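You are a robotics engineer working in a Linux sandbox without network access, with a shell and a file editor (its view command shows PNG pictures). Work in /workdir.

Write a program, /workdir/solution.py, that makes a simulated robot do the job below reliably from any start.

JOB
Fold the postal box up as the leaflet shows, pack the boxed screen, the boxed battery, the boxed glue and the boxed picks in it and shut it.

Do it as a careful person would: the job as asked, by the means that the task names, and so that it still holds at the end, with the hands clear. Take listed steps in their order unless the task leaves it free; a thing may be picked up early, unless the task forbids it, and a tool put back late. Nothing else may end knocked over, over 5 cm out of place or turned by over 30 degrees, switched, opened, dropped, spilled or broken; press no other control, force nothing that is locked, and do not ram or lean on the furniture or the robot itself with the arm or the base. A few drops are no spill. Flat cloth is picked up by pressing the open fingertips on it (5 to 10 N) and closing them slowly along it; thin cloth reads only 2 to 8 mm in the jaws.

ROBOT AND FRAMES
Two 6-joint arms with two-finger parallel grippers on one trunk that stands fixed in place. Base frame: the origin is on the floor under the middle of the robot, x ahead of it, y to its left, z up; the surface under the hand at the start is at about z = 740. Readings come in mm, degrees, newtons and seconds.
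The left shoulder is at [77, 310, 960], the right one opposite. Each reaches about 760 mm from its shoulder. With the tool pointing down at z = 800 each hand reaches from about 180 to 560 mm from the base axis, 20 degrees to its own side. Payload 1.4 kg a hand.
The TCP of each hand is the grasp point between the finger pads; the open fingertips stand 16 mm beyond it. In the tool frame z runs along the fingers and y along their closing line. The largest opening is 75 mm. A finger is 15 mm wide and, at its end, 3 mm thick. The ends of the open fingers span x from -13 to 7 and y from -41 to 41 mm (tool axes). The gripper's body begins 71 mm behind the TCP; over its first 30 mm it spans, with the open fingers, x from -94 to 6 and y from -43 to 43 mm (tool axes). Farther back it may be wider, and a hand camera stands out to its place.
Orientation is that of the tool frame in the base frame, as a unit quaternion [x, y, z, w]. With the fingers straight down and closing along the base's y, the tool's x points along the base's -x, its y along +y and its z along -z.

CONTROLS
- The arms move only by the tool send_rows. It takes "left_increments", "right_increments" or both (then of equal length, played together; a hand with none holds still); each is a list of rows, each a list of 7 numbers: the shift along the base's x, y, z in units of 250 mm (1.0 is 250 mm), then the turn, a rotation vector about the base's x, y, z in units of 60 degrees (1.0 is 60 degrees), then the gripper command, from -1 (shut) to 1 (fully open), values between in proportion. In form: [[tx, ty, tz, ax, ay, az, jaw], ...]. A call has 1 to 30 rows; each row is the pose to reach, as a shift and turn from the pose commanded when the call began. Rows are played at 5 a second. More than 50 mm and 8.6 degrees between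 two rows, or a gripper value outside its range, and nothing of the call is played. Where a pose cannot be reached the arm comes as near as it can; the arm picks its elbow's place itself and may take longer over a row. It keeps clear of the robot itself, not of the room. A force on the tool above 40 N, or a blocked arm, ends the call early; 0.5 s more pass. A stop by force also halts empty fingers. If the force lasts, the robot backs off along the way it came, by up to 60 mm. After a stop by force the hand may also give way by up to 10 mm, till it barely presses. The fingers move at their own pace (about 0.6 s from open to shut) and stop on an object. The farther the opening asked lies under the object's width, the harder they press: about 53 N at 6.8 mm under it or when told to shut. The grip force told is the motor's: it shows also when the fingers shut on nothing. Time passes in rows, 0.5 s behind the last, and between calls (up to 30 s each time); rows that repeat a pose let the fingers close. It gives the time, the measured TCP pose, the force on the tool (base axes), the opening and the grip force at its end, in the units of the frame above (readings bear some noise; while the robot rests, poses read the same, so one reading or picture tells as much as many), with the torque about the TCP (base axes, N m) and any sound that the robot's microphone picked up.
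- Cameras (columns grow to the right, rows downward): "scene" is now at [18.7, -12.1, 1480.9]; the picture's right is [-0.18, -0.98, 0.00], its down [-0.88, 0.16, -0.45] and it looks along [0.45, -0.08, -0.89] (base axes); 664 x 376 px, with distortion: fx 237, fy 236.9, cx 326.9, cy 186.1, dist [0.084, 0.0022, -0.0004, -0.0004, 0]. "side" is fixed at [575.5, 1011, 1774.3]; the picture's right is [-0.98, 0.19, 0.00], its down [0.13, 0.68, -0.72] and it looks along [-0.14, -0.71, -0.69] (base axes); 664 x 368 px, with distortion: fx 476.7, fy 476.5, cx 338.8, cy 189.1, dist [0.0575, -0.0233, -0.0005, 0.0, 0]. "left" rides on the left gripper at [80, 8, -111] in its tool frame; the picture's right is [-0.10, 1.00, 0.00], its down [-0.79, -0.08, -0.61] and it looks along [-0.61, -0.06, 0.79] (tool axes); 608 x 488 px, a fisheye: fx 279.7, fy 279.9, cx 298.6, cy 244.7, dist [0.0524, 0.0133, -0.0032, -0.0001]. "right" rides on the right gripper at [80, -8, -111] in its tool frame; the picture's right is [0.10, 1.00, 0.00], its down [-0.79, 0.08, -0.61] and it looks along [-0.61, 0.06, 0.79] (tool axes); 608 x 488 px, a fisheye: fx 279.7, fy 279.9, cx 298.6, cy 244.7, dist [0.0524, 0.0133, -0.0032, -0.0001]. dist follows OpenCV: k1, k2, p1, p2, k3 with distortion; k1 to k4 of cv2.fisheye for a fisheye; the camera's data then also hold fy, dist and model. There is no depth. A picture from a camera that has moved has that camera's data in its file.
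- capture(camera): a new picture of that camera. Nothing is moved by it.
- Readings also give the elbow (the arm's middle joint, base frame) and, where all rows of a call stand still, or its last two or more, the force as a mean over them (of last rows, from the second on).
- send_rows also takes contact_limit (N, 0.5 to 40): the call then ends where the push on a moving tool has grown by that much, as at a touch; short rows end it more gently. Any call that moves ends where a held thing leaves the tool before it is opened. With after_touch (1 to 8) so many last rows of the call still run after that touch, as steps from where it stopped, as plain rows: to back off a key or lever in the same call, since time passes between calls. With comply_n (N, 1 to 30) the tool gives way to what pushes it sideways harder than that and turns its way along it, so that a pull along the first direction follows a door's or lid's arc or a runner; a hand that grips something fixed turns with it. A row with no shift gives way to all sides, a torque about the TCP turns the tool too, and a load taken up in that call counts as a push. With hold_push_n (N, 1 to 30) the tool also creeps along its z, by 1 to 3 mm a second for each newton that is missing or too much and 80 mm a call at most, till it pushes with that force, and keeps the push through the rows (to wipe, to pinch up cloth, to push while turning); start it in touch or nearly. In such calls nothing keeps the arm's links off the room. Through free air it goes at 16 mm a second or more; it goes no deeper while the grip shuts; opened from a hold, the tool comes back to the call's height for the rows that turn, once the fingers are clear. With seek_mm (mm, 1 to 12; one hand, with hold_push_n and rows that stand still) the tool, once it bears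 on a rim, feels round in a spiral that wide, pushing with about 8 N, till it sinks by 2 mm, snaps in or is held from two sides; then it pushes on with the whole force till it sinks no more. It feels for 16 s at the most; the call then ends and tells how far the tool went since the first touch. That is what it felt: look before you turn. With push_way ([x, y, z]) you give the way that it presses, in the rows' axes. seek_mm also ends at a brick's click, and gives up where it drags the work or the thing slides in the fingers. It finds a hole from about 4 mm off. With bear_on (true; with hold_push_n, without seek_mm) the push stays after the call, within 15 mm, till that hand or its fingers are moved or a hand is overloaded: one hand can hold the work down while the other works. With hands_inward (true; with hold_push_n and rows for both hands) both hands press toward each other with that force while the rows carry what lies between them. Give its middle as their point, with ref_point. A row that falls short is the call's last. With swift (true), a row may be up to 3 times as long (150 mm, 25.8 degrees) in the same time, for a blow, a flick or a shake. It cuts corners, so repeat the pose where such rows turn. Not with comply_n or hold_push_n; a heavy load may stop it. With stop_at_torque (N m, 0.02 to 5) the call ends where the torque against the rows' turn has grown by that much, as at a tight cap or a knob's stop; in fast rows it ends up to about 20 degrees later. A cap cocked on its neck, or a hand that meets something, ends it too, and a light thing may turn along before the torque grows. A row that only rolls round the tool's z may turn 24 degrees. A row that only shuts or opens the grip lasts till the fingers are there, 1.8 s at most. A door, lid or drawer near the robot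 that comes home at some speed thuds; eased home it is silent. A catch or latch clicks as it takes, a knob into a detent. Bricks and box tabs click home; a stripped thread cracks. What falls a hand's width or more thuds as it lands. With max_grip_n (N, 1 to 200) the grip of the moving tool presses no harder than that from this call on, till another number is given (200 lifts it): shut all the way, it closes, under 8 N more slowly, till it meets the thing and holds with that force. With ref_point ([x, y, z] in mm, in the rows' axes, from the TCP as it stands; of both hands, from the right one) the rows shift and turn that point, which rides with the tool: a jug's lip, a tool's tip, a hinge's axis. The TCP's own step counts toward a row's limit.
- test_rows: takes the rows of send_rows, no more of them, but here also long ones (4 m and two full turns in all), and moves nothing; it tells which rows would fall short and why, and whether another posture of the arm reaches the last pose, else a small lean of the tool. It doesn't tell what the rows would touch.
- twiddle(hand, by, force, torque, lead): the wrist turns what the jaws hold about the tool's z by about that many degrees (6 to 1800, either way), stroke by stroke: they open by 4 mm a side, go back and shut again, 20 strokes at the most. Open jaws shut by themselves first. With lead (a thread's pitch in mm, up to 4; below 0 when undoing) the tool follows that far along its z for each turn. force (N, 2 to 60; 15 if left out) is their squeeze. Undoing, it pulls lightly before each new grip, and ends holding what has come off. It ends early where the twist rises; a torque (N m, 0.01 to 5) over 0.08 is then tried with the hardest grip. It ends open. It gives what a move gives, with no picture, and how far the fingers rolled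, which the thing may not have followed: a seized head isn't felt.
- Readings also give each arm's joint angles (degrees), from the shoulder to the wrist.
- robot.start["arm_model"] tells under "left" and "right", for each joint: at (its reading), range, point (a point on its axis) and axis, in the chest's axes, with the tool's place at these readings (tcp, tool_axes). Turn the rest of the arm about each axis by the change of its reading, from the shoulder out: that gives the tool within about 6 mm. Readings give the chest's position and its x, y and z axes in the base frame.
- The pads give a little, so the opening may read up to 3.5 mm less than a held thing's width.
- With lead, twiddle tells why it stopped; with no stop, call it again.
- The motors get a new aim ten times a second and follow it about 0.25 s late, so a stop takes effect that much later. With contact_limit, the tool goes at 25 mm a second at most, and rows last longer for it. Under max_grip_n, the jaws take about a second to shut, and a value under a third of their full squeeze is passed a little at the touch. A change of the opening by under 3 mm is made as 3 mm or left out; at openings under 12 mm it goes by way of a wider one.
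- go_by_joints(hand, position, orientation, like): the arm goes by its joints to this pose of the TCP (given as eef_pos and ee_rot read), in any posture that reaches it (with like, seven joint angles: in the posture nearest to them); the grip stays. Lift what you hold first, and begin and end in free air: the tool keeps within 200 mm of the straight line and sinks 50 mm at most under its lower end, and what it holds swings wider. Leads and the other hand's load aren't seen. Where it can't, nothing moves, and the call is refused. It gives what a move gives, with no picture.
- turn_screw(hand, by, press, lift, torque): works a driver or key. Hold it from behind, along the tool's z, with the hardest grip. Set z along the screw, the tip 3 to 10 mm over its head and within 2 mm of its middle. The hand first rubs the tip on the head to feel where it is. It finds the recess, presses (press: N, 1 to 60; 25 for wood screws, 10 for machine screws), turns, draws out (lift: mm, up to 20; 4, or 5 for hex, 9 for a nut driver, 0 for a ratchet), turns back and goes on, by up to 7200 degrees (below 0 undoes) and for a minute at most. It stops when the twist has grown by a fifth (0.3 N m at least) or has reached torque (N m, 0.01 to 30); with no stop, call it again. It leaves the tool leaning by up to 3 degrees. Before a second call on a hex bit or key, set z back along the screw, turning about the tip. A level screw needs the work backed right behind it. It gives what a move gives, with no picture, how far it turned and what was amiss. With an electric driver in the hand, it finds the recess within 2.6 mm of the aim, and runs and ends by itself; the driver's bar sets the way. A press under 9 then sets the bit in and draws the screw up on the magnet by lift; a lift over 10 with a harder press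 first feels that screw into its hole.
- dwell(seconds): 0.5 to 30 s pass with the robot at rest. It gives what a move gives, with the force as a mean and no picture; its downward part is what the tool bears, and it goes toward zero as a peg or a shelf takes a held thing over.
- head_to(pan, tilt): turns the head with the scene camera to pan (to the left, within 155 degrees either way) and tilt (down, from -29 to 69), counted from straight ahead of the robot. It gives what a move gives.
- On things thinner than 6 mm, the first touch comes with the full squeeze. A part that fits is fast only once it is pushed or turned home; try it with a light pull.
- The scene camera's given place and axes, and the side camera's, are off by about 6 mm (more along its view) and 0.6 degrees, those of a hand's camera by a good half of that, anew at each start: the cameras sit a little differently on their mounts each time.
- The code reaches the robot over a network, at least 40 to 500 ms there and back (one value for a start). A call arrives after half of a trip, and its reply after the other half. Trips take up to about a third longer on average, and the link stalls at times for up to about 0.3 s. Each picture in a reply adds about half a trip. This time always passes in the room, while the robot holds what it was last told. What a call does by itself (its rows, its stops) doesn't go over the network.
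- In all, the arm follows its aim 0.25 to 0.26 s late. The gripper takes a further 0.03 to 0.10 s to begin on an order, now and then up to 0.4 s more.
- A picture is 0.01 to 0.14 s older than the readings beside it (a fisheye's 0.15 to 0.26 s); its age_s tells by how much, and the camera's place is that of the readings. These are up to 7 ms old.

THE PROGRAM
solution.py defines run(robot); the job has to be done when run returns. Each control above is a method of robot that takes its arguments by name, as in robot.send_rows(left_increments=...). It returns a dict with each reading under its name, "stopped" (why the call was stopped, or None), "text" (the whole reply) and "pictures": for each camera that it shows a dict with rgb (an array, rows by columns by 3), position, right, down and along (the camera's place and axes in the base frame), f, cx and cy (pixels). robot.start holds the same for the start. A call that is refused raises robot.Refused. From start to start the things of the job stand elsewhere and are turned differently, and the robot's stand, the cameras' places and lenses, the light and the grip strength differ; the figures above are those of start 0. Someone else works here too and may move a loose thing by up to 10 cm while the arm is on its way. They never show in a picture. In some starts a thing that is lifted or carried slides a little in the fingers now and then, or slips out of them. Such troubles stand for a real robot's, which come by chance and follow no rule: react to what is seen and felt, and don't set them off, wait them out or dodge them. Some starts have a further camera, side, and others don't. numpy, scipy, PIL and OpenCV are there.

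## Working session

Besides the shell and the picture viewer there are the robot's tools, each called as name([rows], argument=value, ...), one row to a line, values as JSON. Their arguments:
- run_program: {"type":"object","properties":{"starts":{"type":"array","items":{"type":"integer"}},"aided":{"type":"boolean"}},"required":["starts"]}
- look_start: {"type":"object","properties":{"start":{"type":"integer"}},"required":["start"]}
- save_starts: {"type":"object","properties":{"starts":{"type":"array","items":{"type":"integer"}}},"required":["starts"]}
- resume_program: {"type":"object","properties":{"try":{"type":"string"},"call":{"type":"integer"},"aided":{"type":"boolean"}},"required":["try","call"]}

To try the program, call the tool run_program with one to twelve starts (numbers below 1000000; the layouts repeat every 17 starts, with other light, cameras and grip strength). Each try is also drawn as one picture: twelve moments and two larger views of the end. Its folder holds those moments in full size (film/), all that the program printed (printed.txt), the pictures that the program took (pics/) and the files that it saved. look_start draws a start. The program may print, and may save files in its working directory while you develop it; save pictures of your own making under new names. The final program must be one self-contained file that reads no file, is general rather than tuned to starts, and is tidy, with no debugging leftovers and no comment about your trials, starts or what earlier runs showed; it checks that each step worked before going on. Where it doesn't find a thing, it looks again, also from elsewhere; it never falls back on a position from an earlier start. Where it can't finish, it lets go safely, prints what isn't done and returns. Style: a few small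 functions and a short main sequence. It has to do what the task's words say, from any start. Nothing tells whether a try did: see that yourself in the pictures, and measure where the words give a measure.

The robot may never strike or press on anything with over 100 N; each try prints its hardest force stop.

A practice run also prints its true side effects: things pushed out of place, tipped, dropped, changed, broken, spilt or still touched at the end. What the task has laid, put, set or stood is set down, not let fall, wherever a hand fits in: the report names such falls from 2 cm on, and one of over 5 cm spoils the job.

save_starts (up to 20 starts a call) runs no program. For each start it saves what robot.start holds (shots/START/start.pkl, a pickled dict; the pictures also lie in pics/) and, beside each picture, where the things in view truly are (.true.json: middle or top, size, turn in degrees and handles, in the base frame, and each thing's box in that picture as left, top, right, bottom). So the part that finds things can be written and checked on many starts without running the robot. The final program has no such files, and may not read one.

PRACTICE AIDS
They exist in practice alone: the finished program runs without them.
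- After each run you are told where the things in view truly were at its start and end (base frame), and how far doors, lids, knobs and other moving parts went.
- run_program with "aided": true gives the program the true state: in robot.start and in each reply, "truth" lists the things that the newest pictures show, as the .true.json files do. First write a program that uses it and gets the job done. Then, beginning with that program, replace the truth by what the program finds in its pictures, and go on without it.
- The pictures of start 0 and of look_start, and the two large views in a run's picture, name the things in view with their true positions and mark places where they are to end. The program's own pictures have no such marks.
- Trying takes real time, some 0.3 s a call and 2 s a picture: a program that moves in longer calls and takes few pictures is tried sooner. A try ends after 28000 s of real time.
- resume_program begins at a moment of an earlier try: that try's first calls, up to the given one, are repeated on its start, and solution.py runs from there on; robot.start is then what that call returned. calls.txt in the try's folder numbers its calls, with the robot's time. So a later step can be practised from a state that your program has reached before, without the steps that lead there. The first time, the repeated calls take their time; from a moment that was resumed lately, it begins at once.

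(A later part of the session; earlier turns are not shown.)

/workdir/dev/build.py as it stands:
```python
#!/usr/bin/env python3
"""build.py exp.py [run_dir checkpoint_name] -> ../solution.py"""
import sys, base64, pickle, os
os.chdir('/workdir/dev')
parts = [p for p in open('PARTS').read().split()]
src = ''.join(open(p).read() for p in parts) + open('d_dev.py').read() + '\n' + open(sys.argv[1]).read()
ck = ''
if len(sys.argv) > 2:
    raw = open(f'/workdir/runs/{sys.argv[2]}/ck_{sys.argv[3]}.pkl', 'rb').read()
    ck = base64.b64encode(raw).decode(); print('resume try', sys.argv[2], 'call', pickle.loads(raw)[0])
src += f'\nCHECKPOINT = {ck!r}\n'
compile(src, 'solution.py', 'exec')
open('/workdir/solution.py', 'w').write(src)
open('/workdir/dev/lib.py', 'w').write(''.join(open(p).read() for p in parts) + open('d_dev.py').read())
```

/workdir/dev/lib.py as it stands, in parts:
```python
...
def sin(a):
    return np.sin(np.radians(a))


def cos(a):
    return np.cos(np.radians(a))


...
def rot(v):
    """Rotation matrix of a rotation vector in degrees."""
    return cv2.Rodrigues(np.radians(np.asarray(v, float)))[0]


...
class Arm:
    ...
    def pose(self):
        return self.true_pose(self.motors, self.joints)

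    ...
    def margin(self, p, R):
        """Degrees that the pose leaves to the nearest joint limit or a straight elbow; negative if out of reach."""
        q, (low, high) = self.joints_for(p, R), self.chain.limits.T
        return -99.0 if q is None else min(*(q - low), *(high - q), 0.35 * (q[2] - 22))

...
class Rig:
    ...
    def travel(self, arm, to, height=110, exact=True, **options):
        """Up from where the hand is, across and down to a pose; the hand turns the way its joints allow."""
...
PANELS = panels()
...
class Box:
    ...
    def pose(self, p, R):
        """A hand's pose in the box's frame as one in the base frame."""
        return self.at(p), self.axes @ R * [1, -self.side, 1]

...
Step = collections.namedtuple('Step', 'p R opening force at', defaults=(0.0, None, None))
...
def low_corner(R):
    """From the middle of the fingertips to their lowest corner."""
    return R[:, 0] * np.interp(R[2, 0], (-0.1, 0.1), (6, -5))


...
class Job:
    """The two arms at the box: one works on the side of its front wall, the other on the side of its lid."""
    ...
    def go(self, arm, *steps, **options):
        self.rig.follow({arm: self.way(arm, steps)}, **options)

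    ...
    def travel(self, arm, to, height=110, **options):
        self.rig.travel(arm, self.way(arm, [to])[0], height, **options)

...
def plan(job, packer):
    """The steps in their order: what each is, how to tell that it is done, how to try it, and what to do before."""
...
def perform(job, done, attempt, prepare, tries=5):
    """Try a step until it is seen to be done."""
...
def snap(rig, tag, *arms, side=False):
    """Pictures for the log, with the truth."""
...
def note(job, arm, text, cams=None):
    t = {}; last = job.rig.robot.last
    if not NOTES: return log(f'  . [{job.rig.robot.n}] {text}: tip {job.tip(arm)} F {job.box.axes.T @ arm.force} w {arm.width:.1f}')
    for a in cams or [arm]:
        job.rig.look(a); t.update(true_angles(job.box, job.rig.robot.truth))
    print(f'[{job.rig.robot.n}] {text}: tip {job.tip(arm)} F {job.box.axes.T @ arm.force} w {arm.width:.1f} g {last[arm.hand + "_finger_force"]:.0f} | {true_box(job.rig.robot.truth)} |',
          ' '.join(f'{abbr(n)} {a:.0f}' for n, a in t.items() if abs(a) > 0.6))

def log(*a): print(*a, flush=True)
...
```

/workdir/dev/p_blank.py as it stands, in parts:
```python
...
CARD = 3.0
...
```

```bash
cd /workdir/dev && cat lg sm e35.py e40.py; ls /workdir/runs | tail -15; sed -n 1,75p /workdir/runs/082_start56/log.txt | cut -c1-230
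```

```text
#!/bin/bash
cd /workdir/runs; d=${1:-$(ls -dt * | head -1)}; echo $d; grep -v 'the force on the tool changed by\|stops so far\|\] stopped in' $d/log.txt | grep -v '^blank\|^ \[\|^    [~^]\|^Traceback\|in run$\|main(tap' | cut -c1-${W:-220}
#!/bin/bash
# calls per step, halts, slips
cd /workdir/runs; for d in ${1}_*; do echo -n "$d: "; grep '== ' $d/log.txt | sed 's/\[\([0-9]*\)\] == \([0-9]*\).*/\2 \1/' | awk '{if(NR>1) printf "%s:%d ", k, $2-n; k=$1; n=$2} END {print k": @"n}'; grep 'HALT\|slipped\|^DONE\|^<run\|Error' $d/log.txt | uniq -c | cut -c1-${W:-170} | head -${N:-6}; done
NOTES = True
def main(robot, state):
    if state:
        first, job, packer = state; rig = job.rig; rig.robot = robot
    else:
        rig = Rig(robot); first = -1
        job = Job(rig, *find_blank(rig)); packer = Packer(job)
    for k, (name, *step) in list(enumerate(plan(job, packer), -1))[first + 1:]:
        mark(rig, f'{k}' if k >= 0 else '99', (k, job, packer), name)
        if k == globals().get('UNTIL'): return
        perform(job, *step)
    job.back_off()
    print('DONE', robot.last['t'])
UNTIL = 2
NOTES = False
def main(robot, state):
    if state:
        first, job, packer = state; rig = job.rig; rig.robot = robot
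    else:
        rig = Rig(robot); first = -1
        job = Job(rig, *find_blank(rig)); packer = Packer(job)
    for k, (name, *step) in list(enumerate(plan(job, packer), -1))[first + 1:]:
        mark(rig, f'{k}' if k >= 0 else '99', (k, job, packer), name)
        if k == globals().get('UNTIL'): return
        perform(job, *step)
    job.back_off()
    print('DONE', robot.last['t'])
079_start53
080_start43
081_start43
082_start43
082_start54
082_start55
082_start56
082_start57
082_start58
082_start59
082_start60
082_start61
082_start62
082_start66
082_start67
search 0.9347276 [405.1  91.4 148. ]
moved [0. 0. 0.]
edge 244.0
blank [409.3  83.8 146.3] 17 [0.2 0.4 0.5 0.6 0.9 1.  0.7 0.6 0.5 0.6 0.5 0.7 0.8 1.2 0.6 0.4 0.5] [-5.  6.] [-0.  1.]
[38] == 99 slide the box within reach
[40] scan screen miss 0.7 [423.6 412.8 740.  164.8] | [415.0, 417.0, 749.0] -14.0 t0
[40] scan battery miss 2.6 [593.1 393.1 740.   98. ] | [586.0, 399.0, 749.0] -84.0 t0
[42] scan glue miss 1.1 [ 597.8 -420.7  740.   155.9] | [600.0, -415.0, 750.0] -23.0 t0
[42] scan picks miss 0.8 [ 363.2 -338.5  740.   148.1] | [363.0, -335.0, 748.0] -30.0 t0
[45] close picks miss 0.5 [ 362.4 -337.8  740.   148.2] | [363.0, -335.0, 748.0] -30.0 t0
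[48] grip picks w 43.9 err [ 0.5 -2.1  0.2] lean 0.0
[51] put picks w 43.9 err [-0.3 -1.1  0.2] [ 0.  -0.6  3.1]
[53] close picks miss 0.5 [ 331.5 -435.4  740.   180.4] | [334.0, -432.0, 748.0] 0.0 t0
centre from [409.3  83.8 146.3] off [-16.3 -55.8  33.7] shifts [ -41.3  -48.3  130.8 -100.4]
[58] slide left way [-53.9 -85.9] lag [ 0.4  1.4 -0.1] F [3.  3.5 8. ] right way [151.2 -71.5] lag [3.8 8.6 0.9] F [-6.5  0.8 13. ]
[59] slide left way [-53.9 -85.9] lag [0.5 2.2 0. ] F [3.  3.2 9.7] right way [151.2 -71.5] lag [2.  7.9 1.1] F [-7.8 -1.  14.9]
[60] slide left way [-53.9 -85.9] lag [ 0.5  2.3 -0. ] F [3.7 3.3 9.6] right way [151.2 -71.5] lag [1.7 5.6 1. ] F [-6.4 -2.2 14. ]
[64] look l [397.2  32. ] -6.4 q0.96 | 393,37,742 175 t0 | 
centre from [397.2  32.  173.6] off [-4.2 -4.   6.4] shifts [-9.2 -3.7 25.3 -5.7]
[69] slide left way [-12.5 -13.1] lag [-1.9 -0.9 -0.1] F [ 2.7  4.6 11.5] right way [ 33.2 -10.1] lag [3.6 4.1 0.1] F [-6.4 -0.8 13. ]
[70] slide left way [-12.5 -13.1] lag [-1.4 -0.3  0. ] F [ 3.8  4.  11.8] right way [ 33.2 -10.1] lag [0.5 4.  0.3] F [-4.7 -1.5 16.7]
[71] slide left way [-12.5 -13.1] lag [-1.  -0.2  0.1] F [ 4.   4.5 13.5] right way [ 33.2 -10.1] lag [ 0.4  4.  -0. ] F [-5.9 -1.8 15. ]
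[75] look l [397.8  26.4] -1.3 q0.94 | 394,32,742 180 t0 | 
[75] == 0 fold the far side
[77] look l [398.2  26.3] -1.5 q0.99 | 394,32,742 180 t0 | FS 0/0 FFE 0 FBE 0
  . [79] landed: tip [116.9 -40.1  -3.7] F [-4.9 -1.8 27.9] w 65.3
  . [80] closed: tip [119.5 -38.9  -3.4] F [ 0.3 -0.1 28.8] w 57.5
  . [81] roll 19 w 57.5: tip [106.1 -41.3   1.2] F [ 3.5 -2.4 33.1] w 55.8
  . [83] landed: tip [118.8 -38.3  -3.3] F [ 1.3 -1.8 27.8] w 63.9
  . [84] closed: tip [116.6 -37.9  -2.9] F [ 1.9 -2.3 27.7] w 60.2
  . [85] roll 33 w 60.2: tip [ 99.6 -41.5   6.3] F [ 2.5 -2.  28.4] w 53.7
[89] look l [399.4  27.3] -1.4 q1.00 | 394,32,742 180 t0 | FS 21/24 FFE 0/0 FBE 0
  . [95] pushed: tip [-28.  -55.7  12.1] F [ 4.1 -2.1 28.4] w 74.1
[101] look l [398.6  26.8] -1.6 q0.99 | 394,32,742 180 t0 | FS 17/18 FFE 0/0 FBE 0
  . [103] landed: tip [118.4 -39.6  -6.2] F [-5.1 -2.6 27.9] w 65.6
  . [104] closed: tip [119.2 -39.5  -6.3] F [ 0.1 -0.7 28.9] w 57.5
  . [105] roll 19 w 57.5: tip [106.9 -42.1   1.4] F [ 4.5 -1.8 27.1] w 52.7
  . [107] landed: tip [118.8 -39.5  -3.5] F [ 2.2 -1.9 27.6] w 62.2
  . [108] closed: tip [116.6 -39.5  -4.5] F [-0.2 -1.9 27.7] w 57.8
  . [109] roll 33 w 57.8: tip [ 98.7 -42.6   4.3] F [-0.4 -3.1 33.3] w 48.6
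[113] look l [403.2  27.8] -1.8 q1.02 | 397,32,742 179 t0 | FS 31/34 FFE 0/0 FBE 0
HALT the left hand cannot reach [519.  59. 762.] ['fold:1062', 'push_over:1036', 'travel:912', 'travel:284']
   [119] TIGHT hands 362 platform 170 joints 1
   [121] TIGHT hands 677 platform 170 joints 1
[123] look S [399.8  24.7] -1.5 q0.99 | 395,29,742 179 t0 | 
[125] look l [399.9  24. ] -1.9 q1.01 | 395,29,742 179 t0 | FS 32/34 FFE 0/0 FBE 0/0
centre from [399.9  24.  178.1] off [-6.9  4.   1.9] shifts [-8.3  4.1  1.7  3.9]
[130] slide left way [-13.3   3.6] lag [-6.9 -0.3  3.2] F [ 9.9  4.1 21.9] right way [2.7 3.9] lag [ 1.3  5.4 -0.9] F [-2.  -7.2 12.6]
[131] slide left way [-13.3   3.6] lag [-4.2 -0.8  3. ] F [ 9.6  2.5 20.5] right way [2.7 3.9] lag [ 0.3  2.1 -1.3] F [-0.9 -4.6  8.7]
[132] slide left way [-13.3   3.6] lag [-2.6 -1.4  3.1] F [ 9.7  1.9 21.4] right way [2.7 3.9] lag [ 0.1  0.7 -1.8] F [-0.4 -4.9  6. ]
[136] look l [396.2  25.2] -1.2 q0.95 | 392,31,742 180 t0 | 
[138] look l [396.3  24.9] -1.4 q1.01 | 392,31,742 180 t0 | FS 33/34 FFE 0/0 FBE 0
  . [140] landed: tip [116.5 -40.2  -5.8] F [-5.6 -2.  29.2] w 65.6
  . [141] closed: tip [117.9 -38.8  -4.9] F [-0.7 -1.4 28. ] w 51.3
  . [142] roll 19 w 51.3: tip [102.9 -42.1  -0.8] F [ 2.2 -3.1 32.6] w 43.5
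  . [144] landed: tip [118.9 -39.2  -1.8] F [ 3.1 -1.8 27.8] w 56.1
  . [145] closed: tip [118.5 -39.3  -2.8] F [ 0.3 -1.3 28.4] w 54.7
  . [146] roll 33 w 54.7: tip [101.4 -42.    4.4] F [ 3.9 -1.4 25.6] w 46.6
[150] look l [402.1  26.7] -1.7 q1.02 | 396,31,742 179 t0 | FS 34/36 FFE 0/0 FBE 0
  . [156] pushed: tip [-30.5 -56.5  13.2] F [ 3.6 -2.3 27.6] w 74.1
[162] look l [400.6  26.7] -1.8 q1.00 | 396,31,742 179 t0 | FS 34/36 FFE 0/0 FBE 0
centre from [400.6  26.7 178.2] off [-7.6  1.3  1.8] shifts [-9.   1.4  0.6  1.2]
[167] slide left way [-14.4  -0.6] lag [-6.8 -5.4  3.1] F [10.2  7.8 25.8] right way [ 0.9 -0.3] lag [ 1.6  0.4 -1.4] F [-0.4 -1.6  4.8]
[168] slide left way [-14.4  -0.6] lag [-4.  -4.4  3.4] F [ 9.9  8.4 23.8] right way [ 0.9 -0.3] lag [ 1.5  0.8 -1.5] F [ 0.6 -2.6  6. ]
[169] slide left way [-14.4  -0.6] lag [-1.1 -3.2  2.2] F [ 9.6  7.1 20.2] right way [ 0.9 -0.3] lag [ 1.2  1.2 -1.5] F [-1.7 -2.1  5.9]
[173] look l [395.2  25.2] -0.9 q0.95 | 392,31,742 -180 t0 | 
[175] look l [396.1  25.3] -1.1 q1.00 | 392,31,742 -180 t0 | FS 35/36 FFE 0/0 FBE 0
  . [181] pushed: tip [ 21.  -42.8   9.9] F [ 1.4 -4.  36.5] w 74.8
[187] look l [395.2  27.5] -0.5 q0.92 | 390,32,742 -179 t0 | FS 92/92 FFE -43/-43 FBE -44
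[187] == 1 fold the near side
[189] look l [395.7  27.5] -0.5 q0.93 | 390,32,742 -179 t0 | NS 0/0 NFE 0 NBE 0
  . [191] landed: tip [-125.5  -37.6   -1.4] F [-5.4 -0.7 26.9] w 66.0
  . [192] closed: tip [-122.6  -38.2   -0.6] F [-6.   0.7 28. ] w 59.5
  . [193] roll 19 w 59.5: tip [-115.9  -35.2   11. ] F [-6.7  1.3 31.3] w 57.5
  . [195] landed: tip [-125.4  -37.7    1.1] F [-3.4  0.4 27.2] w 65.3
```

```bash
cd /workdir/dev && cat t15.py; for d in /workdir/runs/082_* /workdir/runs/079_*; do echo -n "$(basename $d): "; awk '/== 0 /,/== 1 /' $d/log.txt | grep -c pushed | tr '\n' ' '; awk '/== 0 /,/== 1 /' $d/log.txt | grep -E 'pushed' | cut -c1-60 | tr '\n' ' '; awk '/== 0 /,/== 1 /' $d/log.txt | grep look | head -1 | cut -c1-70; done
```

```text
from off import *
import sys, glob, os, time
from multiprocessing import Pool
def old(view, box, choices): return perceive(view, box, choices)
def new(view, box, choices):
    seeds = [register(view, box)] + [register(view, box.changed(box.axes[:, 0] * u), (), (5, 3)) for u in (-6, -3, 0, 3, 6)]
    box = max(seeds, key=lambda fit: fit[1])[0]
    for some in choices:
        box = box.changed(angles=best_shape(view, box, some))
    return register(view, box, [name for name in PANELS if box.angles[name] and name not in box.locked], (5, 3, 3))
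def one(run):
    rig, V = load(run); out = []
    for v in V:
        if not v.arm or v.prior is None or not v.truth: continue
        t = [t for t in v.truth if t['name'] == 'postal box']
        if not t: continue
        row = []
        for f in (old, new):
            t0 = time.process_time(); b, q = f(v, v.prior, v.choices); ta = true_angles(b, v.truth); asked = {n for c in v.choices for n in c[0]}
            row.append([*(b.spot[:2] - t[0]['centre'][:2]), wrap(b.spot[2] - t[0]['yaw']), q, max([abs(b.angles[n] - ta[n]) for n in asked if n in ta], default=0), time.process_time() - t0])
        out.append((v.n, v.arm.hand, row))
    return run, out
if __name__ == '__main__':
    runs = [os.path.basename(d) for r in sys.argv[1:] for d in sorted(glob.glob(f'/workdir/runs/{r}*'))]
    with Pool(2) as p: R = p.map(one, runs, 1)
    pickle.dump(R, open('/tmp/t15.pkl', 'wb'))
    E = []; tags = []
    for run, out in R:
        A = np.array([o[2] for o in out])
        for h in HANDS:
            m = np.array([o[1] == h for o in out]); A[m, :, :3] -= np.median(A[m, :, :3], (0, 1))
        E.append(A); tags += [(run[-2:], o[0]) for o in out]
    E = np.concatenate(E)
    for k in range(2):
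        e = np.abs(E[:, k]); ok = e[:, 3] > 0.55
        print(len(e), 'rej', (~ok).sum(), 'q', np.percentile(e[:, 3], (2, 10, 50)).round(2).tolist(), 'x', np.percentile(e[ok, 0], (50, 90, 99, 100)), 'y', np.percentile(e[ok, 1], (50, 90, 99, 100)), 'a', np.percentile(e[ok, 2], (50, 90, 99, 100)), 'ang>8', (e[ok, 4] > 8).sum(), 't', e[:, 5].mean().round(2))
    for t, e in zip(tags, E):
        if abs(e[1, 0]) > 6 or e[1, 3] < 0.68 or e[1, 4] > 12: print(t, e[0, :3], f'{e[0,3]:.2f} {e[0,4]:.0f}', '->', e[1, :3], f'{e[1,3]:.2f} {e[1,4]:.0f}')
082_start43: 1   . [95] pushed: tip [ 18.6 -41.9  10.8] F [10.4 -0.1 26.6]  [77] look r [394.7 -23.5] -1.3 q0.98 | 391,-18,742 -1 t0 | FS 0/0 FFE 
082_start54: 1   . [94] pushed: tip [ 17.  -37.6  12.3] F [ 8.2 -2.7 27.5]  [76] look l [389.3  28. ] 0.2 q0.99 | 395,28,742 -180 t0 | FS 0/0 FFE 
082_start55: 1   . [94] pushed: tip [ 21.2 -42.9   9.6] F [ 7.  -0.7 30.2]  [76] look r [398.6 -17.2] 0.6 q1.00 | 392,-17,742 0 t0 | FS 0/0 FFE 0 
082_start56: 3   . [95] pushed: tip [-28.  -55.7  12.1] F [ 4.1 -2.1 28.4]    . [156] pushed: tip [-30.5 -56.5  13.2] F [ 3.6 -2.3 27.6]   . [181] pushed: tip [ 21.  -42.8   9.9] F [ 1.4 -4.  36.5] [77] look l [398.2  26.3] -1.5 q0.99 | 394,32,742 180 t0 | FS 0/0 FFE 
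082_start57: 1   . [84] pushed: tip [ 21.7 -42.8   9.8] F [ 8.7  0.  26.7]  [66] look r [395.1 -32.3] 3.4 q0.97 | 402,-38,742 2 t0 | FS 0/0 FFE 0 
082_start58: 1   . [105] pushed: tip [ 20.7 -43.9   9.4] F [ 9.5  0.1 28.6] [87] look r [393.4 -32.8] -1.5 q0.97 | 389,-36,742 -2 t0 | FS 0/0 FFE 
082_start59: 1   . [109] pushed: tip [ 18.5 -41.9  11.1] F [ 9.2 -0.7 25.9] [91] look l [389.9  28.2] 0.8 q0.98 | 397,31,742 -179 t0 | FS 0/0 FFE 
082_start60: 1   . [95] pushed: tip [ 16.2 -41.6  11.5] F [10.3 -1.5 25.4]  [77] look r [396.8 -24.7] -1.5 q0.98 | 392,-21,742 -1 t0 | FS 0/0 FFE 
082_start61: 1   . [116] pushed: tip [ 20.9 -40.8   9.6] F [ 6.2 -2.8 29.3] [98] look l [398.   25.8] -1.2 q0.98 | 397,22,742 179 t0 | FS 0/0 FFE 
082_start62: 1   . [120] pushed: tip [ 20.1 -42.8  10.3] F [ 9.7 -0.3 26.2] [102] look r [390.2 -30.4] -0.8 q0.97 | 393,-28,742 -1 t0 | FS 0/0 FFE
082_start66: 1   . [92] pushed: tip [ 20.2 -39.9   9.9] F [ 9.3 -3.5 31.8]  [74] look r [394.7 -28.4] 0.2 q1.01 | 392,-30,742 0 t0 | FS 0/0 FFE 0/
082_start67: 1   . [107] pushed: tip [ 17.5 -40.9  11.5] F [ 9.5 -2.  26.1] [89] look r [388.9 -28.9] 1.2 q0.99 | 381,-29,742 2 t0 | FS 0/0 FFE 0 
079_start38: 1   . [105] pushed: tip [ 19.8 -43.9  10. ] F [ 8.2 -2.1 28.9] [87] look r [393.9 -29.9] 0.6 q0.98 | 386,-30,742 0 t0 | FS 0/0 FFE 0 
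079_start40: 1   . [95] pushed: tip [ 20.3 -42.3   9.4] F [ 8.  -1.6 27.9]  [77] look r [395.9 -26. ] 0.6 q0.98 | 404,-30,742 0 t0 | FS 0/0 FFE 0 
079_start42: 1   . [109] pushed: tip [ 19.9 -41.7  10.3] F [ 9.4 -0.4 28.2] [91] look l [394.   27.3] -0.5 q0.98 | 401,29,742 -180 t0 | FS 0/0 FFE
079_start43: 1   . [95] pushed: tip [ 17.2 -40.6  10.8] F [ 9.9 -1.6 28.7]  [77] look r [395.6 -23.1] -1.2 q0.96 | 391,-18,742 -1 t0 | FS 0/0 FFE 
079_start46: 1   . [110] pushed: tip [ 19.1 -42.9   9.7] F [ 7.4  0.1 27.3] [92] look r [394.6 -29.6] 1.3 q0.99 | 386,-33,742 1 t0 | FS 0/0 FFE 0 
079_start47: 1   . [83] pushed: tip [ 19.4 -42.2  11.1] F [ 7.4 -2.4 29.3]  [65] look r [388.7 -35.7] -1.4 q0.96 | 385,-41,742 -2 t0 | FS 0/0 FFE 
079_start48: 1   . [94] pushed: tip [ 17.8 -39.9  11.5] F [ 6.9 -2.8 28.3]  [76] look r [395.2 -26.3] -0.0 q0.97 | 401,-28,742 0 t0 | FS 0/0 FFE 0
079_start49: 1   . [91] pushed: tip [ 18.2 -38.9  11.4] F [ 8.8 -2.3 26.6]  [73] look r [395.4 -24.9] 1.6 q0.99 | 394,-23,742 2 t0 | FS 0/0 FFE 0 
079_start50: 1   . [107] pushed: tip [ 19.9 -42.1  10.5] F [10.5 -1.9 23.8] [89] look r [395.3 -28.1] 1.1 q0.99 | 390,-25,742 2 t0 | FS 0/0 FFE 0 
079_start51: 1   . [83] pushed: tip [ 19.7 -42.5   9.9] F [10.4 -1.8 25.5]  [65] look l [397.2  27.2] -0.3 q0.98 | 399,27,742 -180 t0 | FS 0/0 FFE
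079_start52: 1   . [104] pushed: tip [ 19.6 -40.7   9.8] F [ 7.2 -4.  30.2] [86] look l [397.2  27.7] -1.7 q0.99 | 394,22,742 178 t0 | FS 0/0 FFE 
079_start53: 1   . [103] pushed: tip [ 19.6 -40.4  11. ] F [ 9.  -1.6 27.8] [85] look l [393.2  27.8] -0.2 q0.97 | 392,27,742 -180 t0 | FS 0/0 FFE
```

```bash
cd /workdir/dev && cat ed.py && cat > e43.py <<'EOF'
NOTES = False
def push_over(self, arm, name, at, length, R, last):
    global NOTES
    NOTES = True
    out = PANELS[name][1]
    R = rot(np.cross(out, Z) * -8) @ R

    def step(a, pushing=True, off=0):
        along, up = out * cos(a) + Z * sin(a), Z * cos(a) - out * sin(a)
        p = at + (Z - up) * CARD / 2 + out * off + (along * (length - 11) if a > 90 else along * length - Z * 11)
        p[2] = max(p[2], 1.5)
        force = up * np.interp(a, (60, 100), (4.2, 5.3)) - along * np.interp(a, (45, 70), (5, 0))
        force *= (a - first) / (last - first) if first > 60 else 1
        firm = np.interp(a, (135, 144, 160) if 'side' in name else (165, 172, 185), (0, 8, 18))
        force = force - firm * (Z + out * np.interp(a, (144, 172), (0.75, 0.3)))
        middle = p - low_corner(R) - R[:, 1] * np.sign(R[:, 1] @ out) * 37.5
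        return Step(middle, R, 75, force if pushing else None, p)

    first = self.box.angles[name]
    self.travel(arm, step(first, False, 8), 70)
    log('want', step(first, False, 8).p, 'margin', arm.margin(*self.box.pose(*step(first, False, 8)[:2])), arm.joints)
    note(self, arm, 'down')
    snap(self.rig, 'down', None, side=True)
    self.go(arm, step(first, False), step=8)
    note(self, arm, 'in')
    for a in np.arange(first, 100, 16):
        self.go(arm, *map(step, a + np.arange(0, 16, 4)), step=8)
        log('want', step(a + 12).p)
        note(self, arm, f'at {a + 12:.0f}')
    raise SystemError
Job.push_over = push_over
def main(robot, state):
    first, job, packer = state; rig = job.rig; rig.robot = robot
    for k, (name, *step) in list(enumerate(plan(job, packer), -1))[first + 1:]:
        perform(job, *step)
EOF
python3 build.py e43.py 082_start56 0
```

```text
def sub(path, a, b):
    s = open(path).read(); assert s.count(a) == 1, (path, a, s.count(a)); open(path, 'w').write(s.replace(a, b))
resume try 082_start56 call 75
```

resume_program(try="082_start56", call=75, aided=true)

```text
start 56: the program ran to its end; ended at 317 s after 63 calls; force stops 0; side effects: kit box is still touched; kit box left side is still touched; picture: runs/083_start56/film.png
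truly, at the start (base frame, mm): postal box middle [404.0, 89.0, 741.0], turned 147.0 degrees; boxed screen middle [415.0, 417.0, 749.0], turned -104.0 degrees; postal box inside top [403.0, 87.0, 743.0], turned 147.0 degrees; boxed battery middle [586.0, 399.0, 749.0], turned -174.0 degrees; boxed glue middle [600.0, -415.0, 750.0], turned 67.0 degrees; boxed picks middle [363.0, -335.0, 748.0], turned -120.0 degrees; postal box right front ear middle [356.0, 247.0, 741.0], turned to -0.0 degrees (shut 90.0, open 0.0); postal box right side middle [298.0, 156.0, 741.0], turned to 0.0 degrees (shut 90.0, open 0.0); postal box front wall middle [461.0, 178.0, 741.0], turned to -0.0 degrees (shut 90.0, open 0.0); postal box wall top middle [476.0, 201.0, 741.0], turned to -0.0 degrees (shut 90.0, open 0.0); postal box inner wall middle [490.0, 223.0, 741.0], turned to -0.0 degrees (shut 90.0, open 0.0); postal box right back ear middle [241.0, 68.0, 741.0], turned to 0.0 degrees (shut 90.0, open 0.0); postal box lid middle [293.0, -85.0, 741.0], turned to -0.0 degrees (shut 90.0, open 0.0); postal box lid flap middle [241.0, -166.0, 741.0], turned to 0.0 degrees (shut 90.0, open 0.0); postal box right lid wing middle [194.0, -25.0, 741.0], turned to 0.0 degrees (shut 90.0, open 0.0); postal box back wall middle [347.0, 0.0, 741.0], turned to -0.0 degrees (shut 90.0, open 0.0)
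truly, at the end (base frame, mm): postal box middle [395.0, 30.0, 741.0], turned 179.0 degrees; boxed screen middle [415.0, 417.0, 749.0], turned -104.0 degrees; postal box inside top [395.0, 28.0, 743.0], turned 179.0 degrees; boxed battery middle [586.0, 399.0, 749.0], turned -174.0 degrees; boxed glue middle [600.0, -415.0, 750.0], turned 67.0 degrees; boxed picks middle [334.0, -432.0, 748.0], turned -90.0 degrees; postal box back wall middle [394.0, -76.0, 741.0], turned to 0.0 degrees (shut 90.0, open 0.0); postal box left side middle [487.0, 29.0, 764.0], turned to 113.1 degrees (shut 90.0, open 0.0); postal box left front ear middle [488.0, 136.0, 764.0], turned to 0.0 degrees (shut 90.0, open 0.0); postal box right back ear middle [268.0, -74.0, 742.0], turned to 0.0 degrees (shut 90.0, open 0.0); postal box front wall middle [396.0, 135.0, 742.0], turned to 0.0 degrees (shut 90.0, open 0.0); postal box wall top middle [396.0, 163.0, 742.0], turned to -0.0 degrees (shut 90.0, open 0.0); postal box right side middle [269.0, 31.0, 742.0], turned to 0.0 degrees (shut 90.0, open 0.0); postal box left back ear middle [486.0, -77.0, 764.0], turned to 0.0 degrees (shut 90.0, open 0.0); postal box lid middle [393.0, -177.0, 742.0], turned to -0.0 degrees (shut 90.0, open 0.0); postal box inner wall middle [396.0, 190.0, 742.0], turned to -0.0 degrees (shut 90.0, open 0.0)
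truly, parts that move: postal box right front ear turns from 90 (shut) to 0 (open) degrees: -0 at the start, -0 to -0 on the way, 0 at the end; postal box right side turns from 90 (shut) to 0 (open) degrees: 0 at the start, 0 to 0 on the way, 0 at the end; postal box front wall turns from 90 (shut) to 0 (open) degrees: -0 at the start, -0 to -0 on the way, 0 at the end; postal box wall top turns from 90 (shut) to 0 (open) degrees: -0 at the start, -0 to -0 on the way, -0 at the end; postal box inner wall turns from 90 (shut) to 0 (open) degrees: -0 at the start, -0 to -0 on the way, -0 at the end; postal box right back ear turns from 90 (shut) to 0 (open) degrees: 0 at the start, 0 to 0 on the way, 0 at the end; postal box lid turns from 90 (shut) to 0 (open) degrees: -0 at the start, -0 to -0 on the way, -0 at the end; postal box lid flap turns from 90 (shut) to 0 (open) degrees: 0 at the start, 0 to 0.1 on the way, 0.1 at the end
```

```bash
cd /workdir/dev && ./lg 083_start56; cat vw.py
```

```text
083_start56
[77] look l [398.4  26.4] -1.5 q0.99 | 394,32,742 180 t0 | FS 0/0 FFE 0 FBE 0
  . [79] landed: tip [117.6 -40.4  -3.7] F [-5.6 -1.3 29.9] w 65.3
  . [80] closed: tip [119.5 -39.1  -3.4] F [ 0.3 -0.9 27.2] w 58.8
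  . [81] roll 19 w 58.8: tip [106.1 -42.    1.5] F [ 3.7 -2.5 32.7] w 56.8
  . [83] landed: tip [119.6 -38.9  -2.8] F [ 2.2 -2.  29.5] w 64.3
  . [84] closed: tip [117.6 -39.2  -3.5] F [ 0.3 -1.9 28. ] w 59.5
  . [85] roll 33 w 59.5: tip [101.1 -42.3   6. ] F [ 4.9 -1.6 26. ] w 52.4
[89] look l [401.   28.1] -1.4 q1.01 | 395,32,742 180 t0 | FS 21/23 FFE 0/0 FBE 0
HALT the left hand cannot reach [520.  60. 754.] ['fold:1062', 'push_over:1794', 'travel:912', 'travel:284']
   [95] TIGHT hands 355 platform 170 joints 1
   [97] TIGHT hands 677 platform 168 joints 1
[99] look S [396.8  24.8] -1.0 q0.97 | 392,29,741 180 t0 | 
[101] look l [396.9  23.9] -1.5 q0.99 | 392,29,741 180 t0 | FS 22/23 FFE 0/0 FBE 0/0
[104] landed: tip [116.2 -41.8  -5.5] F [-5.2 -2.7 29.3] w 65.6 g 0 | 392,29,741 180 t0 | FS 23
[106] closed: tip [119.5 -40.5  -4.4] F [ 0.8 -1.5 28.6] w 54.4 g 13 | 396,29,741 179 t0 | FS 24
[108] roll 19 w 54.4: tip [107.2 -43.1   0.5] F [ 3.4 -2.7 29.8] w 47.9 g 10 | 396,29,741 179 t0 | FS 52
[111] landed: tip [119.  -40.   -4.3] F [ 2.3 -2.2 28.5] w 60.9 g 0 | 396,29,741 179 t0 | FS 26
[113] closed: tip [117.1 -40.   -4.4] F [ 1.9 -1.1 28. ] w 55.1 g 12 | 396,29,741 179 t0 | FS 26
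[115] roll 33 w 55.1: tip [ 99.6 -43.2   4. ] F [-0.5 -3.6 34.1] w 46.9 g 0 | 396,29,741 179 t0 | FS 72
[119] look l [400.4  25.5] -1.8 q1.00 | 396,29,742 179 t0 | FS 31/35 FFE 0/0 FBE 0/0
want [115.3 -34.7  22. ] margin 0.9141600858668881 [ 21.3  78.9  24.6  79.5  62.3 -66.4]
[124] down: tip [112.3 -37.5  19.6] F [ 2.8  0.4 -1.7] w 75.1 g 0 | 395,29,741 179 t0 | FS 35
[126] down: box [395.0, 29.0, 741.0] 179 t0 Sl=35
[128] in: tip [112.2 -34.1  26.2] F [-2.6 -0.9  1.2] w 75.1 g 0 | 395,29,741 179 t0 | FS 35
want [101.4 -34.7  30.3]
[130] at 43: tip [ 82.1 -36.3  26.3] F [ 0.2 -0.1 -2.1] w 75.1 g 0 | 395,29,741 179 t0 | FS 68
want [ 91.2 -34.7  39.3]
[132] at 59: tip [ 76.3 -36.8  34.8] F [ 4.1 -0.4 -2.4] w 75.1 g 0 | 395,29,741 179 t0 | FS 73
want [ 79.  -34.7  45.1]
[134] at 75: tip [ 70.3 -35.8  42.8] F [ 6.1  0.1 -3.2] w 75.1 g 0 | 395,29,741 179 t0 | FS 81
want [ 65.7 -34.7  47.2]
[136] at 91: tip [ 59.4 -36.   45.3] F [ 6.5 -0.9 -0.5] w 75.1 g 1 | 395,29,741 179 t0 | FS 97
want [ 55.2 -34.7  46.1]
[138] at 107: tip [ 48.5 -36.8  42.8] F [ 5.3 -1.5  1.1] w 75.1 g 0 | 395,30,741 179 t0 | FS 113
  File "solution.py", line 1809, in main
    perform(job, *step)
  File "solution.py", line 1590, in perform
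    attempt()
  File "solution.py", line 1062, in fold
    self.push_over(arm, name, fold.at, fold.length, fold.R, min(fold.bend + self.overbend[name], 172))
  File "solution.py", line 1804, in push_over
    raise SystemError
SystemError
#!/usr/bin/env python3
"""vw.py run cols scale [crop x0,y0,x1,y1|-] n1 n2 ... : pictures by call number (ranges a-b)"""
import sys, pickle, cv2, numpy as np, os, glob
run = sys.argv[1]
if run == '.': run = os.path.basename(max(glob.glob('/workdir/runs/*'), key=os.path.getmtime))
cols, sc, crop = int(sys.argv[2]), float(sys.argv[3]), sys.argv[4]
V = pickle.load(open(f'/workdir/runs/{run}/views.pkl', 'rb')); ims = []
for a in sys.argv[5:]:
    only = None
    if a[0] in 'slr': only, a = a[0], a[1:]
    lo, hi = (list(map(int, a.split('-'))) * 2)[:2]
    for e in V:
        if lo <= e['n'] <= hi and (not only or (e['hand'] or 's')[0] == only):
            im = cv2.imdecode(np.frombuffer(e['png'], np.uint8), 1)[:, :, ::-1]
            if crop != '-': x0, y0, x1, y1 = map(int, crop.split(',')); im = im[y0:y1, x0:x1]
            s = sc
            if crop == '-' and not e['hand']: im = im[40:290, 180:490]; s = sc * 1.95
            im = cv2.resize(np.ascontiguousarray(im), None, fx=s, fy=s, interpolation=cv2.INTER_CUBIC if s > 1 else cv2.INTER_AREA)
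            cv2.putText(im, f"{e['n']} {e['hand'] or ''}", (4, 16), 0, 0.55, (0, 0, 255), 2); ims.append(im)
H = max(i.shape[0] for i in ims); W = max(i.shape[1] for i in ims)
m = np.zeros((H*((len(ims)+cols-1)//cols), W*cols, 3), np.uint8)
for k, i in enumerate(ims): m[(k//cols)*H:(k//cols)*H+i.shape[0], (k%cols)*W:(k%cols)*W+i.shape[1]] = i
cv2.imwrite('/tmp/a.png', m); print(len(ims), m.shape)
```

```bash
cd /workdir/dev && cat dry.py; python3 build.py full.py; (DX=-13 python3 dry.py 0 > /tmp/d1.txt 2>&1 &  DX=7 python3 dry.py 0 > /tmp/d2.txt 2>&1; wait); cut -c1-150 /tmp/d1.txt | tail -40; echo; cut -c1-150 /tmp/d2.txt | tail -40
```

```text
"""Kinematic dry run: the arms follow their rows exactly; nothing is seen."""
from off import *
import lib, sys, os
from scipy.spatial import cKDTree
from t6 import truth
lib.NOTES = False
lib.Rig.play = lib._play
lib.log = lambda *a: None
class Fake:
    Refused = RuntimeError
    def __init__(self, s):
        self.start = pickle.load(open(f'/workdir/shots/{s}/start.pkl', 'rb')); self.n = 0; self.t = 0
        self.chains = {h: Chain(self.start, h) for h in HANDS}
        self.state = {h: [np.array(self.start[h + '_eef_pos']), Rotation.from_quat(self.start[h + '_ee_rot']).as_matrix(), 75.] for h in HANDS}
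        self.rec = []; self.stage = ''; self.width = None; self.truth = None
    def reply(self):
        r = {'stopped': None, 't': self.t, 'heard': 'click click'}
        for h, (p, R, w) in self.state.items():
            q = self.chains[h].inverse(p, R)
            r.update({h + '_eef_pos': p, h + '_ee_rot': Rotation.from_matrix(R).as_quat(), h + '_joint angles': np.insert(q, 2, 0), h + '_contact_force': np.zeros(3), h + '_width': w, h + '_finger_force': 0})
        self.last = r; self.n += 1; self.t += 0.9
        return r
    def send_rows(self, **kw):
        base = {h: list(s) for h, s in self.state.items()}
        rows = {h: kw[h + '_increments'] for h in HANDS if h + '_increments' in kw}
        n = len(next(iter(rows.values()))); assert n <= 30
        for k in range(n):
            for h in rows:
                r = np.array(rows[h][k]); p, R = base[h][0] + r[:3] * 250, rot(r[3:6] * 60) @ base[h][1]
                d, a = np.linalg.norm(p - self.state[h][0]), np.linalg.norm(rotvec(R @ self.state[h][1].T))
                assert d <= 50 and a <= 8.6, (self.stage, d, a)
                w = (r[6] + 1) * 37.5
                if w < 1 and base[h][2] > 1 and kw.get('max_grip_n') in (14, 10): w = self.width or base[h][2] - 6
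                if w < 1 and kw.get('max_grip_n') == 15: w = 2.5
                self.state[h] = [p, R, w]
            self.t += 0.2
            self.rec.append((self.stage, tuple(rows), {h: tuple(s) for h, s in self.state.items()}, sys._getframe(1)))
            self.rec[-1] = self.rec[-1][:3] + (where(),)
        return self.reply()
    def go_by_joints(self, **kw): return self.reply()
    def head_to(self, **kw): return self.reply()
    def dwell(self, seconds): self.t += seconds; return self.reply()
def where():
    f = sys._getframe(2); names = []
    while f:
        if f.f_code.co_name not in ('play', 'move', 'follow', 'go', 'travel', 'together', '<lambda>', '<module>', 'attempt'): names.append(f'{f.f_code.co_name}:{f.f_lineno}')
        f = f.f_back
    return names[0]
def audit(robot, rig, box, leaflet=590, every=2):
    out = {}
    for stage, moving, st, src in robot.rec[::every]:
        o = out.setdefault(stage, dict(joint=(99, ''), q3=(999, ''), hands=(999, ''), plat=(999, ''), leaf=(999, ''), low=[]))
        cl = {}
        for a in rig.arms:
            p, R, w = st[a.hand]; cl[a.hand], m = arm_cloud(a, p, R, w)
            if a.hand in moving:
                c = cl[a.hand]; q = a.chain.inverse(p, R)
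                tp, tR = a.true_pose((p, R), q); tc = hand_cloud(w) @ tR.T + tp
                d = np.maximum(c - [150, 999, 855], [0, -999, 770] - c).clip(0)
                inside = (tc[:, 1] > -220) & (tc[:, 1] < 350)
                leaf = ((leaflet + (tc[:, 2] - TABLE) * np.tan(np.radians(27)) - tc[:, 0]) * cos(27))[inside].min(initial=999)
                for k, v in (('joint', m), ('q3', q[2]), ('plat', np.linalg.norm(d, axis=1).min()), ('leaf', leaf)): o[k] = min(o[k], (round(float(v)), src))
                o['low'] += list(box.local(tc[tc[:, 2] < TABLE + 24]))
        o['hands'] = min(o['hands'], (round(cKDTree(cl['left']).query(cl['right'])[0].min()), src))
    return out
def show(out):
    for stage, o in out.items():
        low = np.array(o.pop('low')).reshape(-1, 3)
        print(f'{stage:8}', ' '.join(f'{k} {v[0]}' + (f'({v[1]})' if v[0] < dict(joint=6, q3=42, hands=40, plat=25, leaf=25)[k] else '') for k, v in o.items()),
              '| low', *( [low.min(0)[:2].round(), low.max(0)[:2].round()] if len(low) else []))
lib.Job.see = lambda self, arm, *c, **k: True
lib.ajar = lambda view, box: box.changed(angles=dict(back=90, lid=55))
lib.Rig.look = lambda self, arm=None: None
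def setup(s, errs=None):
    robot = Fake(s); rig = Rig(robot)
    if errs is not None: rig.left.errors, rig.right.errors = errs
    rig.move({arm: [parked(arm)] for arm in rig.arms})
    return robot, rig
def one(s, k=0, verbose=True, dx=0):
    T = truth(s); robot, rig = setup(s); rng = np.random.default_rng(k * 17 + s)
    if k:
        for a in rig.arms: a.errors = Arm.PRIOR + Arm.SPREAD * rng.normal(size=21) * 0.9
    b = T['postal box']; job = Job(rig, vec(*b['centre'][:2], b['yaw']), 297 if s in (9, 10, 15, 16) or os.environ.get('FAR') else 200); packer = Packer(job); ev = []
    dx = float(os.environ.get("DX", 0)) + (rng.uniform(-7, 9) if k else 0); lib.HOME = 393 + dx; job.edge += dx
    packer.spots = {i: vec(*T['boxed ' + i.name]['centre'][:2], TABLE, T['boxed ' + i.name]['yaw'] + 90) for i in ITEMS}
    packer.scan = lambda w: None; packer.sight = lambda arm, item: 0
    lib.find_item = lambda *a: (9, None); lib.report_item = lambda *a: None
    pick, dn = packer.pick, packer.draw_near
    def pick2(arm, item, goal):
        robot.width = item.size[1] - 1; r = pick(arm, item, goal); robot.width = None; ev.append(f'{item.name[:3]}>{goal[0]:.0f},{goal[1]:.0f}'); return r
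    def dn2(arm, item): dn(arm, item); ev.append(f'DRAW {item.name[:3]} {packer.spots[item][:2].round()}')
    packer.pick, packer.draw_near = pick2, dn2
    for name, done, act, prepare in plan(job, packer):
        robot.stage = name
        try:
            if not (done() or prepare() and done()): act()
            assert done()
        except (Halt, StopIteration, AssertionError) as e: ev.append(('FAIL', name, str(e)[-40:], [f'{f.name}:{f.lineno}' for f in traceback.extract_tb(e.__traceback__)[1:5]]))
    text = [' '.join(map(str, (s, job.box.side, robot.n, round(robot.t), *ev)))] if verbose else [f'{s} {k} {e}' for e in ev if e[0] == 'FAIL']
    for st, o in audit(robot, rig, job.box).items():
        bad = [f'{n} {v}' for n, v in o.items() if n != 'low' and v[0] < dict(joint=2, q3=33 if verbose else 28, hands=35 if verbose else 22, plat=15 if verbose else 3, leaf=-999)[n]]
        if bad: text.append(f'      {s} {k} {st} ' + ' '.join(bad))
    return text
if __name__ == '__main__':
    from multiprocessing import Pool
    with Pool(2) as p:
        for k in map(int, sys.argv[1:]):
            for text in p.starmap(one, [(s, k, k == 0) for s in range(17)]):
                for t in text: print(t)
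0 1 322 1009 scr>398,-10 bat>426,55 glu>312,31 pic>354,58
1 1 346 1068 pic>331,-435 scr>366,360 scr>398,-10 DRAW bat [548. 351.] bat>426,55 glu>312,31 pic>354,58
2 1 338 1042 pic>331,-435 glu>350,-510 scr>398,-10 bat>426,55 glu>312,31 pic>354,58
3 1 339 1043 pic>331,-435 bat>341,360 scr>398,-10 bat>426,55 glu>312,31 pic>354,58
4 -1 339 1053 glu>350,-345 pic>331,-420 scr>398,10 bat>426,-55 glu>312,-31 pic>354,-58
5 1 338 1051 pic>331,-435 scr>398,-10 DRAW bat [539. 402.] bat>426,55 glu>312,31 pic>354,58
6 -1 337 1048 scr>366,450 scr>398,10 DRAW bat [539. 402.] bat>426,-55 glu>312,-31 pic>354,-58
7 -1 339 1051 scr>366,450 glu>350,-345 scr>398,10 bat>426,-55 glu>312,-31 pic>354,-58
8 1 346 1063 scr>366,360 glu>350,-435 scr>398,-10 DRAW bat [549. 274.] bat>426,55 glu>312,31 pic>354,58
9 -1 398 1204 glu>350,-345 pic>331,-420 DRAW scr [526. 451.] scr>398,10 DRAW bat [547. 351.] bat>426,-55 glu>312,-31 pic>354,-58
10 1 399 1199 glu>350,-435 pic>331,-510 scr>366,360 scr>398,-10 DRAW bat [544. 377.] bat>426,55 glu>312,31 pic>354,58
11 -1 339 1050 scr>366,450 pic>331,-495 scr>398,10 bat>426,-55 glu>312,-31 pic>354,-58
12 -1 348 1073 pic>331,-360 scr>366,450 bat>491,450 scr>398,10 bat>426,-55 glu>312,-31 pic>354,-58
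13 -1 330 1030 scr>366,450 scr>398,10 bat>426,-55 glu>312,-31 pic>354,-58
14 -1 332 1037 scr>366,450 scr>398,10 bat>426,-55 glu>312,-31 pic>354,-58
15 -1 376 1147 pic>331,-360 scr>398,10 bat>426,-55 glu>312,-31 pic>354,-58
16 -1 392 1185 glu>350,-345 scr>366,450 scr>398,10 DRAW bat [534. 427.] bat>426,-55 glu>312,-31 pic>354,-58

0 1 322 1012 scr>418,-10 bat>446,55 glu>332,31 pic>374,58
1 1 346 1071 pic>331,-435 scr>366,360 scr>418,-10 DRAW bat [548. 351.] bat>446,55 glu>332,31 pic>374,58
2 1 338 1045 pic>331,-435 glu>350,-510 scr>418,-10 bat>446,55 glu>332,31 pic>374,58
3 1 339 1047 pic>331,-435 bat>341,360 scr>418,-10 bat>446,55 glu>332,31 pic>374,58
4 -1 339 1056 glu>350,-345 pic>331,-420 scr>418,10 bat>446,-55 glu>332,-31 pic>374,-58
5 1 338 1053 pic>331,-435 scr>418,-10 DRAW bat [539. 402.] bat>446,55 glu>332,31 pic>374,58
6 -1 337 1051 scr>366,450 scr>418,10 DRAW bat [539. 402.] bat>446,-55 glu>332,-31 pic>374,-58
7 -1 339 1053 scr>366,450 glu>350,-345 scr>418,10 bat>446,-55 glu>332,-31 pic>374,-58
8 1 346 1066 scr>366,360 glu>350,-435 scr>418,-10 DRAW bat [550. 300.] bat>446,55 glu>332,31 pic>374,58
9 -1 398 1205 glu>369,-345 pic>350,-420 DRAW scr [526. 451.] scr>418,10 DRAW bat [544. 377.] bat>446,-55 glu>332,-31 pic>374,-58
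10 1 401 1207 glu>369,-435 scr>385,360 pic>350,-510 scr>418,-10 DRAW bat [544. 377.] bat>446,55 glu>332,31 pic>374,58
11 -1 348 1073 scr>366,450 pic>331,-495 bat>491,450 scr>418,10 bat>446,-55 glu>332,-31 pic>374,-58
12 -1 348 1077 pic>331,-360 scr>366,450 bat>491,450 scr>418,10 bat>446,-55 glu>332,-31 pic>374,-58
13 -1 330 1032 scr>366,450 scr>418,10 bat>446,-55 glu>332,-31 pic>374,-58
14 -1 332 1041 scr>366,450 scr>418,10 bat>446,-55 glu>332,-31 pic>374,-58
15 -1 376 1148 pic>350,-510 scr>418,10 bat>446,-55 glu>332,-31 pic>374,-58
16 -1 392 1186 glu>369,-345 scr>385,450 scr>418,10 DRAW bat [534. 427.] bat>446,-55 glu>332,-31 pic>374,-58
```

```bash
cd /workdir/dev && (DX=-8 python3 dry.py 1 2 3 > /tmp/d1.txt 2>&1); cut -c1-200 /tmp/d1.txt | tail -40
```

```text
      6 1 pack the boxed screen joint (1, 'call:245')
      11 1 turn the back ears in hands (19, 'call:245')
      11 1 fold the flap hands (17, 'call:245')
      1 2 turn the back ears in hands (18, 'call:245')
      3 3 lock the front wall hands (20, 'call:245')
      3 3 fold the far wing hands (20, 'call:245')
      3 3 fold the flap hands (7, 'call:245')
      13 3 turn the back ears in hands (15, 'call:245')
```

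```bash
cd /workdir/dev && (DX=0 python3 dry.py 1 2 3 > /tmp/d2.txt 2>&1); cut -c1-200 /tmp/d2.txt | tail -40
```

```text
      6 1 pack the boxed battery joint (1, 'call:245')
      11 1 turn the back ears in hands (20, 'call:245')
      11 1 fold the flap hands (16, 'call:245')
      1 2 turn the back ears in hands (17, 'call:245')
      3 3 lock the front wall hands (18, 'call:245')
      3 3 fold the far wing hands (20, 'call:245')
      3 3 fold the flap hands (6, 'call:245')
      13 3 turn the back ears in hands (14, 'call:245')
```

```bash
cd /workdir/runs; for d in 07[6-9]_* 082_*; do for k in 2 3; do awk "/== $k /,/== $((k+1)) /" $d/log.txt | grep look | head -1 | sed 's/.*|//' ; done; done | grep -o '[NF][FB]E [-0-9]*/[-0-9]*' | awk '{split($2,a,"/"); print $1, a[2], (a[1]-a[2]>12||a[2]-a[1]>12)?"MISREAD " a[1]:""}' | sort | uniq -c | sort -k2,2 -k3,3n
```

```text
      1 FBE -43 
     16 FBE -42 
      7 FBE -41 
      1 FFE -43 
     14 FFE -42 
      9 FFE -41 
     11 NBE -42 
      1 NBE -41 MISREAD 16
      2 NBE -41 MISREAD -56
     10 NBE -41 
     11 NFE -42 
      1 NFE -41 MISREAD 15
     12 NFE -41 
```

```bash
cd /workdir/runs; for d in 07[6-9]_* 082_*; do echo -n "$d "; awk "/== 16 /,/DONE/" $d/log.txt | grep -E 'look|hidden' | sed 's/.*\(q[0-9.]*\).*|\(.*\)/\1\2/; s/hidden.*/H/' | tr '\n' ';' | cut -c1-200; echo; done
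```

```text
076_start40 
076_start41 
076_start43 
076_start45 
077_start42 H;q0.91 back 36 lid 6/4;H;q0.96 back 85 lid 88/84 flap 85/91;q0.99 ;q0.32 ;H;q0.85 front 78/89 back 49/52 lid 58/52;q0.45 front 78/89;H;q0.47 front 79/89 back 44 lid 60/53;q0.42 front 78/89;q0.95 fron

078_start42 
079_start38 H;q0.78 back 40/38 lid 0/4;H;q0.84 back 84 lid 94/95 flap 85/85;q0.86 ;

079_start40 H;q0.83 back 35 lid 7/4;H;q0.85 back 85 lid 94/95 flap 85/85;q0.83 ;

079_start42 H;q0.88 back 34 lid 7/4;H;q0.86 back 82 lid 94/95 flap 85/85;q0.88 ;

079_start43 H;q0.86 back 35 lid 7/4;H;q0.84 back 84 lid 94/95 flap 85/85;q0.85 ;

079_start46 H;q0.82 back 40 lid 0/4;H;q0.84 back 85 lid 94/95 flap 85/85;q0.80 ;

079_start47 H;q0.85 back 40 lid 0/4;H;q0.84 back 83 lid 94/95 flap 85/85;q0.88 ;

079_start48 H;q0.86 back 40 lid 0/4;H;q0.85 back 83 lid 94/95 flap 85/85;q0.88 ;

079_start49 H;q0.88 back 35 lid 8/5;H;q0.85 back 85 lid 94/95 flap 85/85;q0.84 ;

079_start50 H;q0.83 back 36 lid 5/4;H;q0.84 back 85 lid 94/95 flap 85/85;q0.81 ;

079_start51 H;q0.92 back 34 lid 8/5;H;q0.83 back 84 lid 94/95 flap 85/85;q0.82 ;

079_start52 H;q0.86 back 37/38 lid 6/4;H;q0.84 back 85 lid 94/95 flap 85/85;q0.84 ;

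079_start53 H;q0.91 back 37/38 lid 5/4;H;q0.85 back 83 lid 94/95 flap 85/85;q0.87 ;

082_start43 H;q0.88 back 35 lid 6/4;H;q0.84 back 85 lid 94/95 flap 85/84;q0.80 ;

082_start54 H;q0.95 back 36 lid 5/3;H;q0.85 back 83 lid 94/95 flap 85/85;q0.88 ;

082_start55 H;q0.70 back 40 lid 0/4;H;q0.85 back 84 lid 99/95 flap 85/84;q0.84 ;

082_start56 H;q0.84 back 41/38 lid 0/4;H;q0.84 back 82 lid 94/95 flap 85/85;q0.86 ;

082_start57 H;q0.81 back 40/38 lid 0/4;H;q0.83 back 85 lid 94/95 flap 85/85;q0.82 ;

082_start58 H;q0.89 back 35 lid 6/5;H;q0.60 back 84 lid 94/95 flap 85/85;q0.65 ;H;q0.70 back 84 lid 94/95 flap 85/85;q0.67 ;H;q0.82 back 84 lid 94/95 flap 85/85;q0.85 ;

082_start59 H;q0.90 back 36 lid 6/4;H;q0.85 back 83 lid 94/95 flap 85/85;q0.88 ;

082_start60 H;q0.90 back 36 lid 5/4;H;q0.83 back 84 lid 94/95 flap 85/85;q0.84 ;

082_start61 H;q0.83 back 41/38 lid 0/4;H;q0.86 back 82 lid 94/95 flap 85/85;q0.88 ;

082_start62 H;q0.84 back 39 lid 0/4;H;q0.83 back 84 lid 94/95 flap 85/85;q0.87 ;

082_start66 H;q0.78 back 36 lid 6/4;H;q0.84 back 84 lid 94/95 flap 85/85;q0.85 ;

082_start67 H;q0.84 back 40 lid 0/4;H;q0.85 back 84 lid 94/95 flap 85/85;q0.85 ;
```

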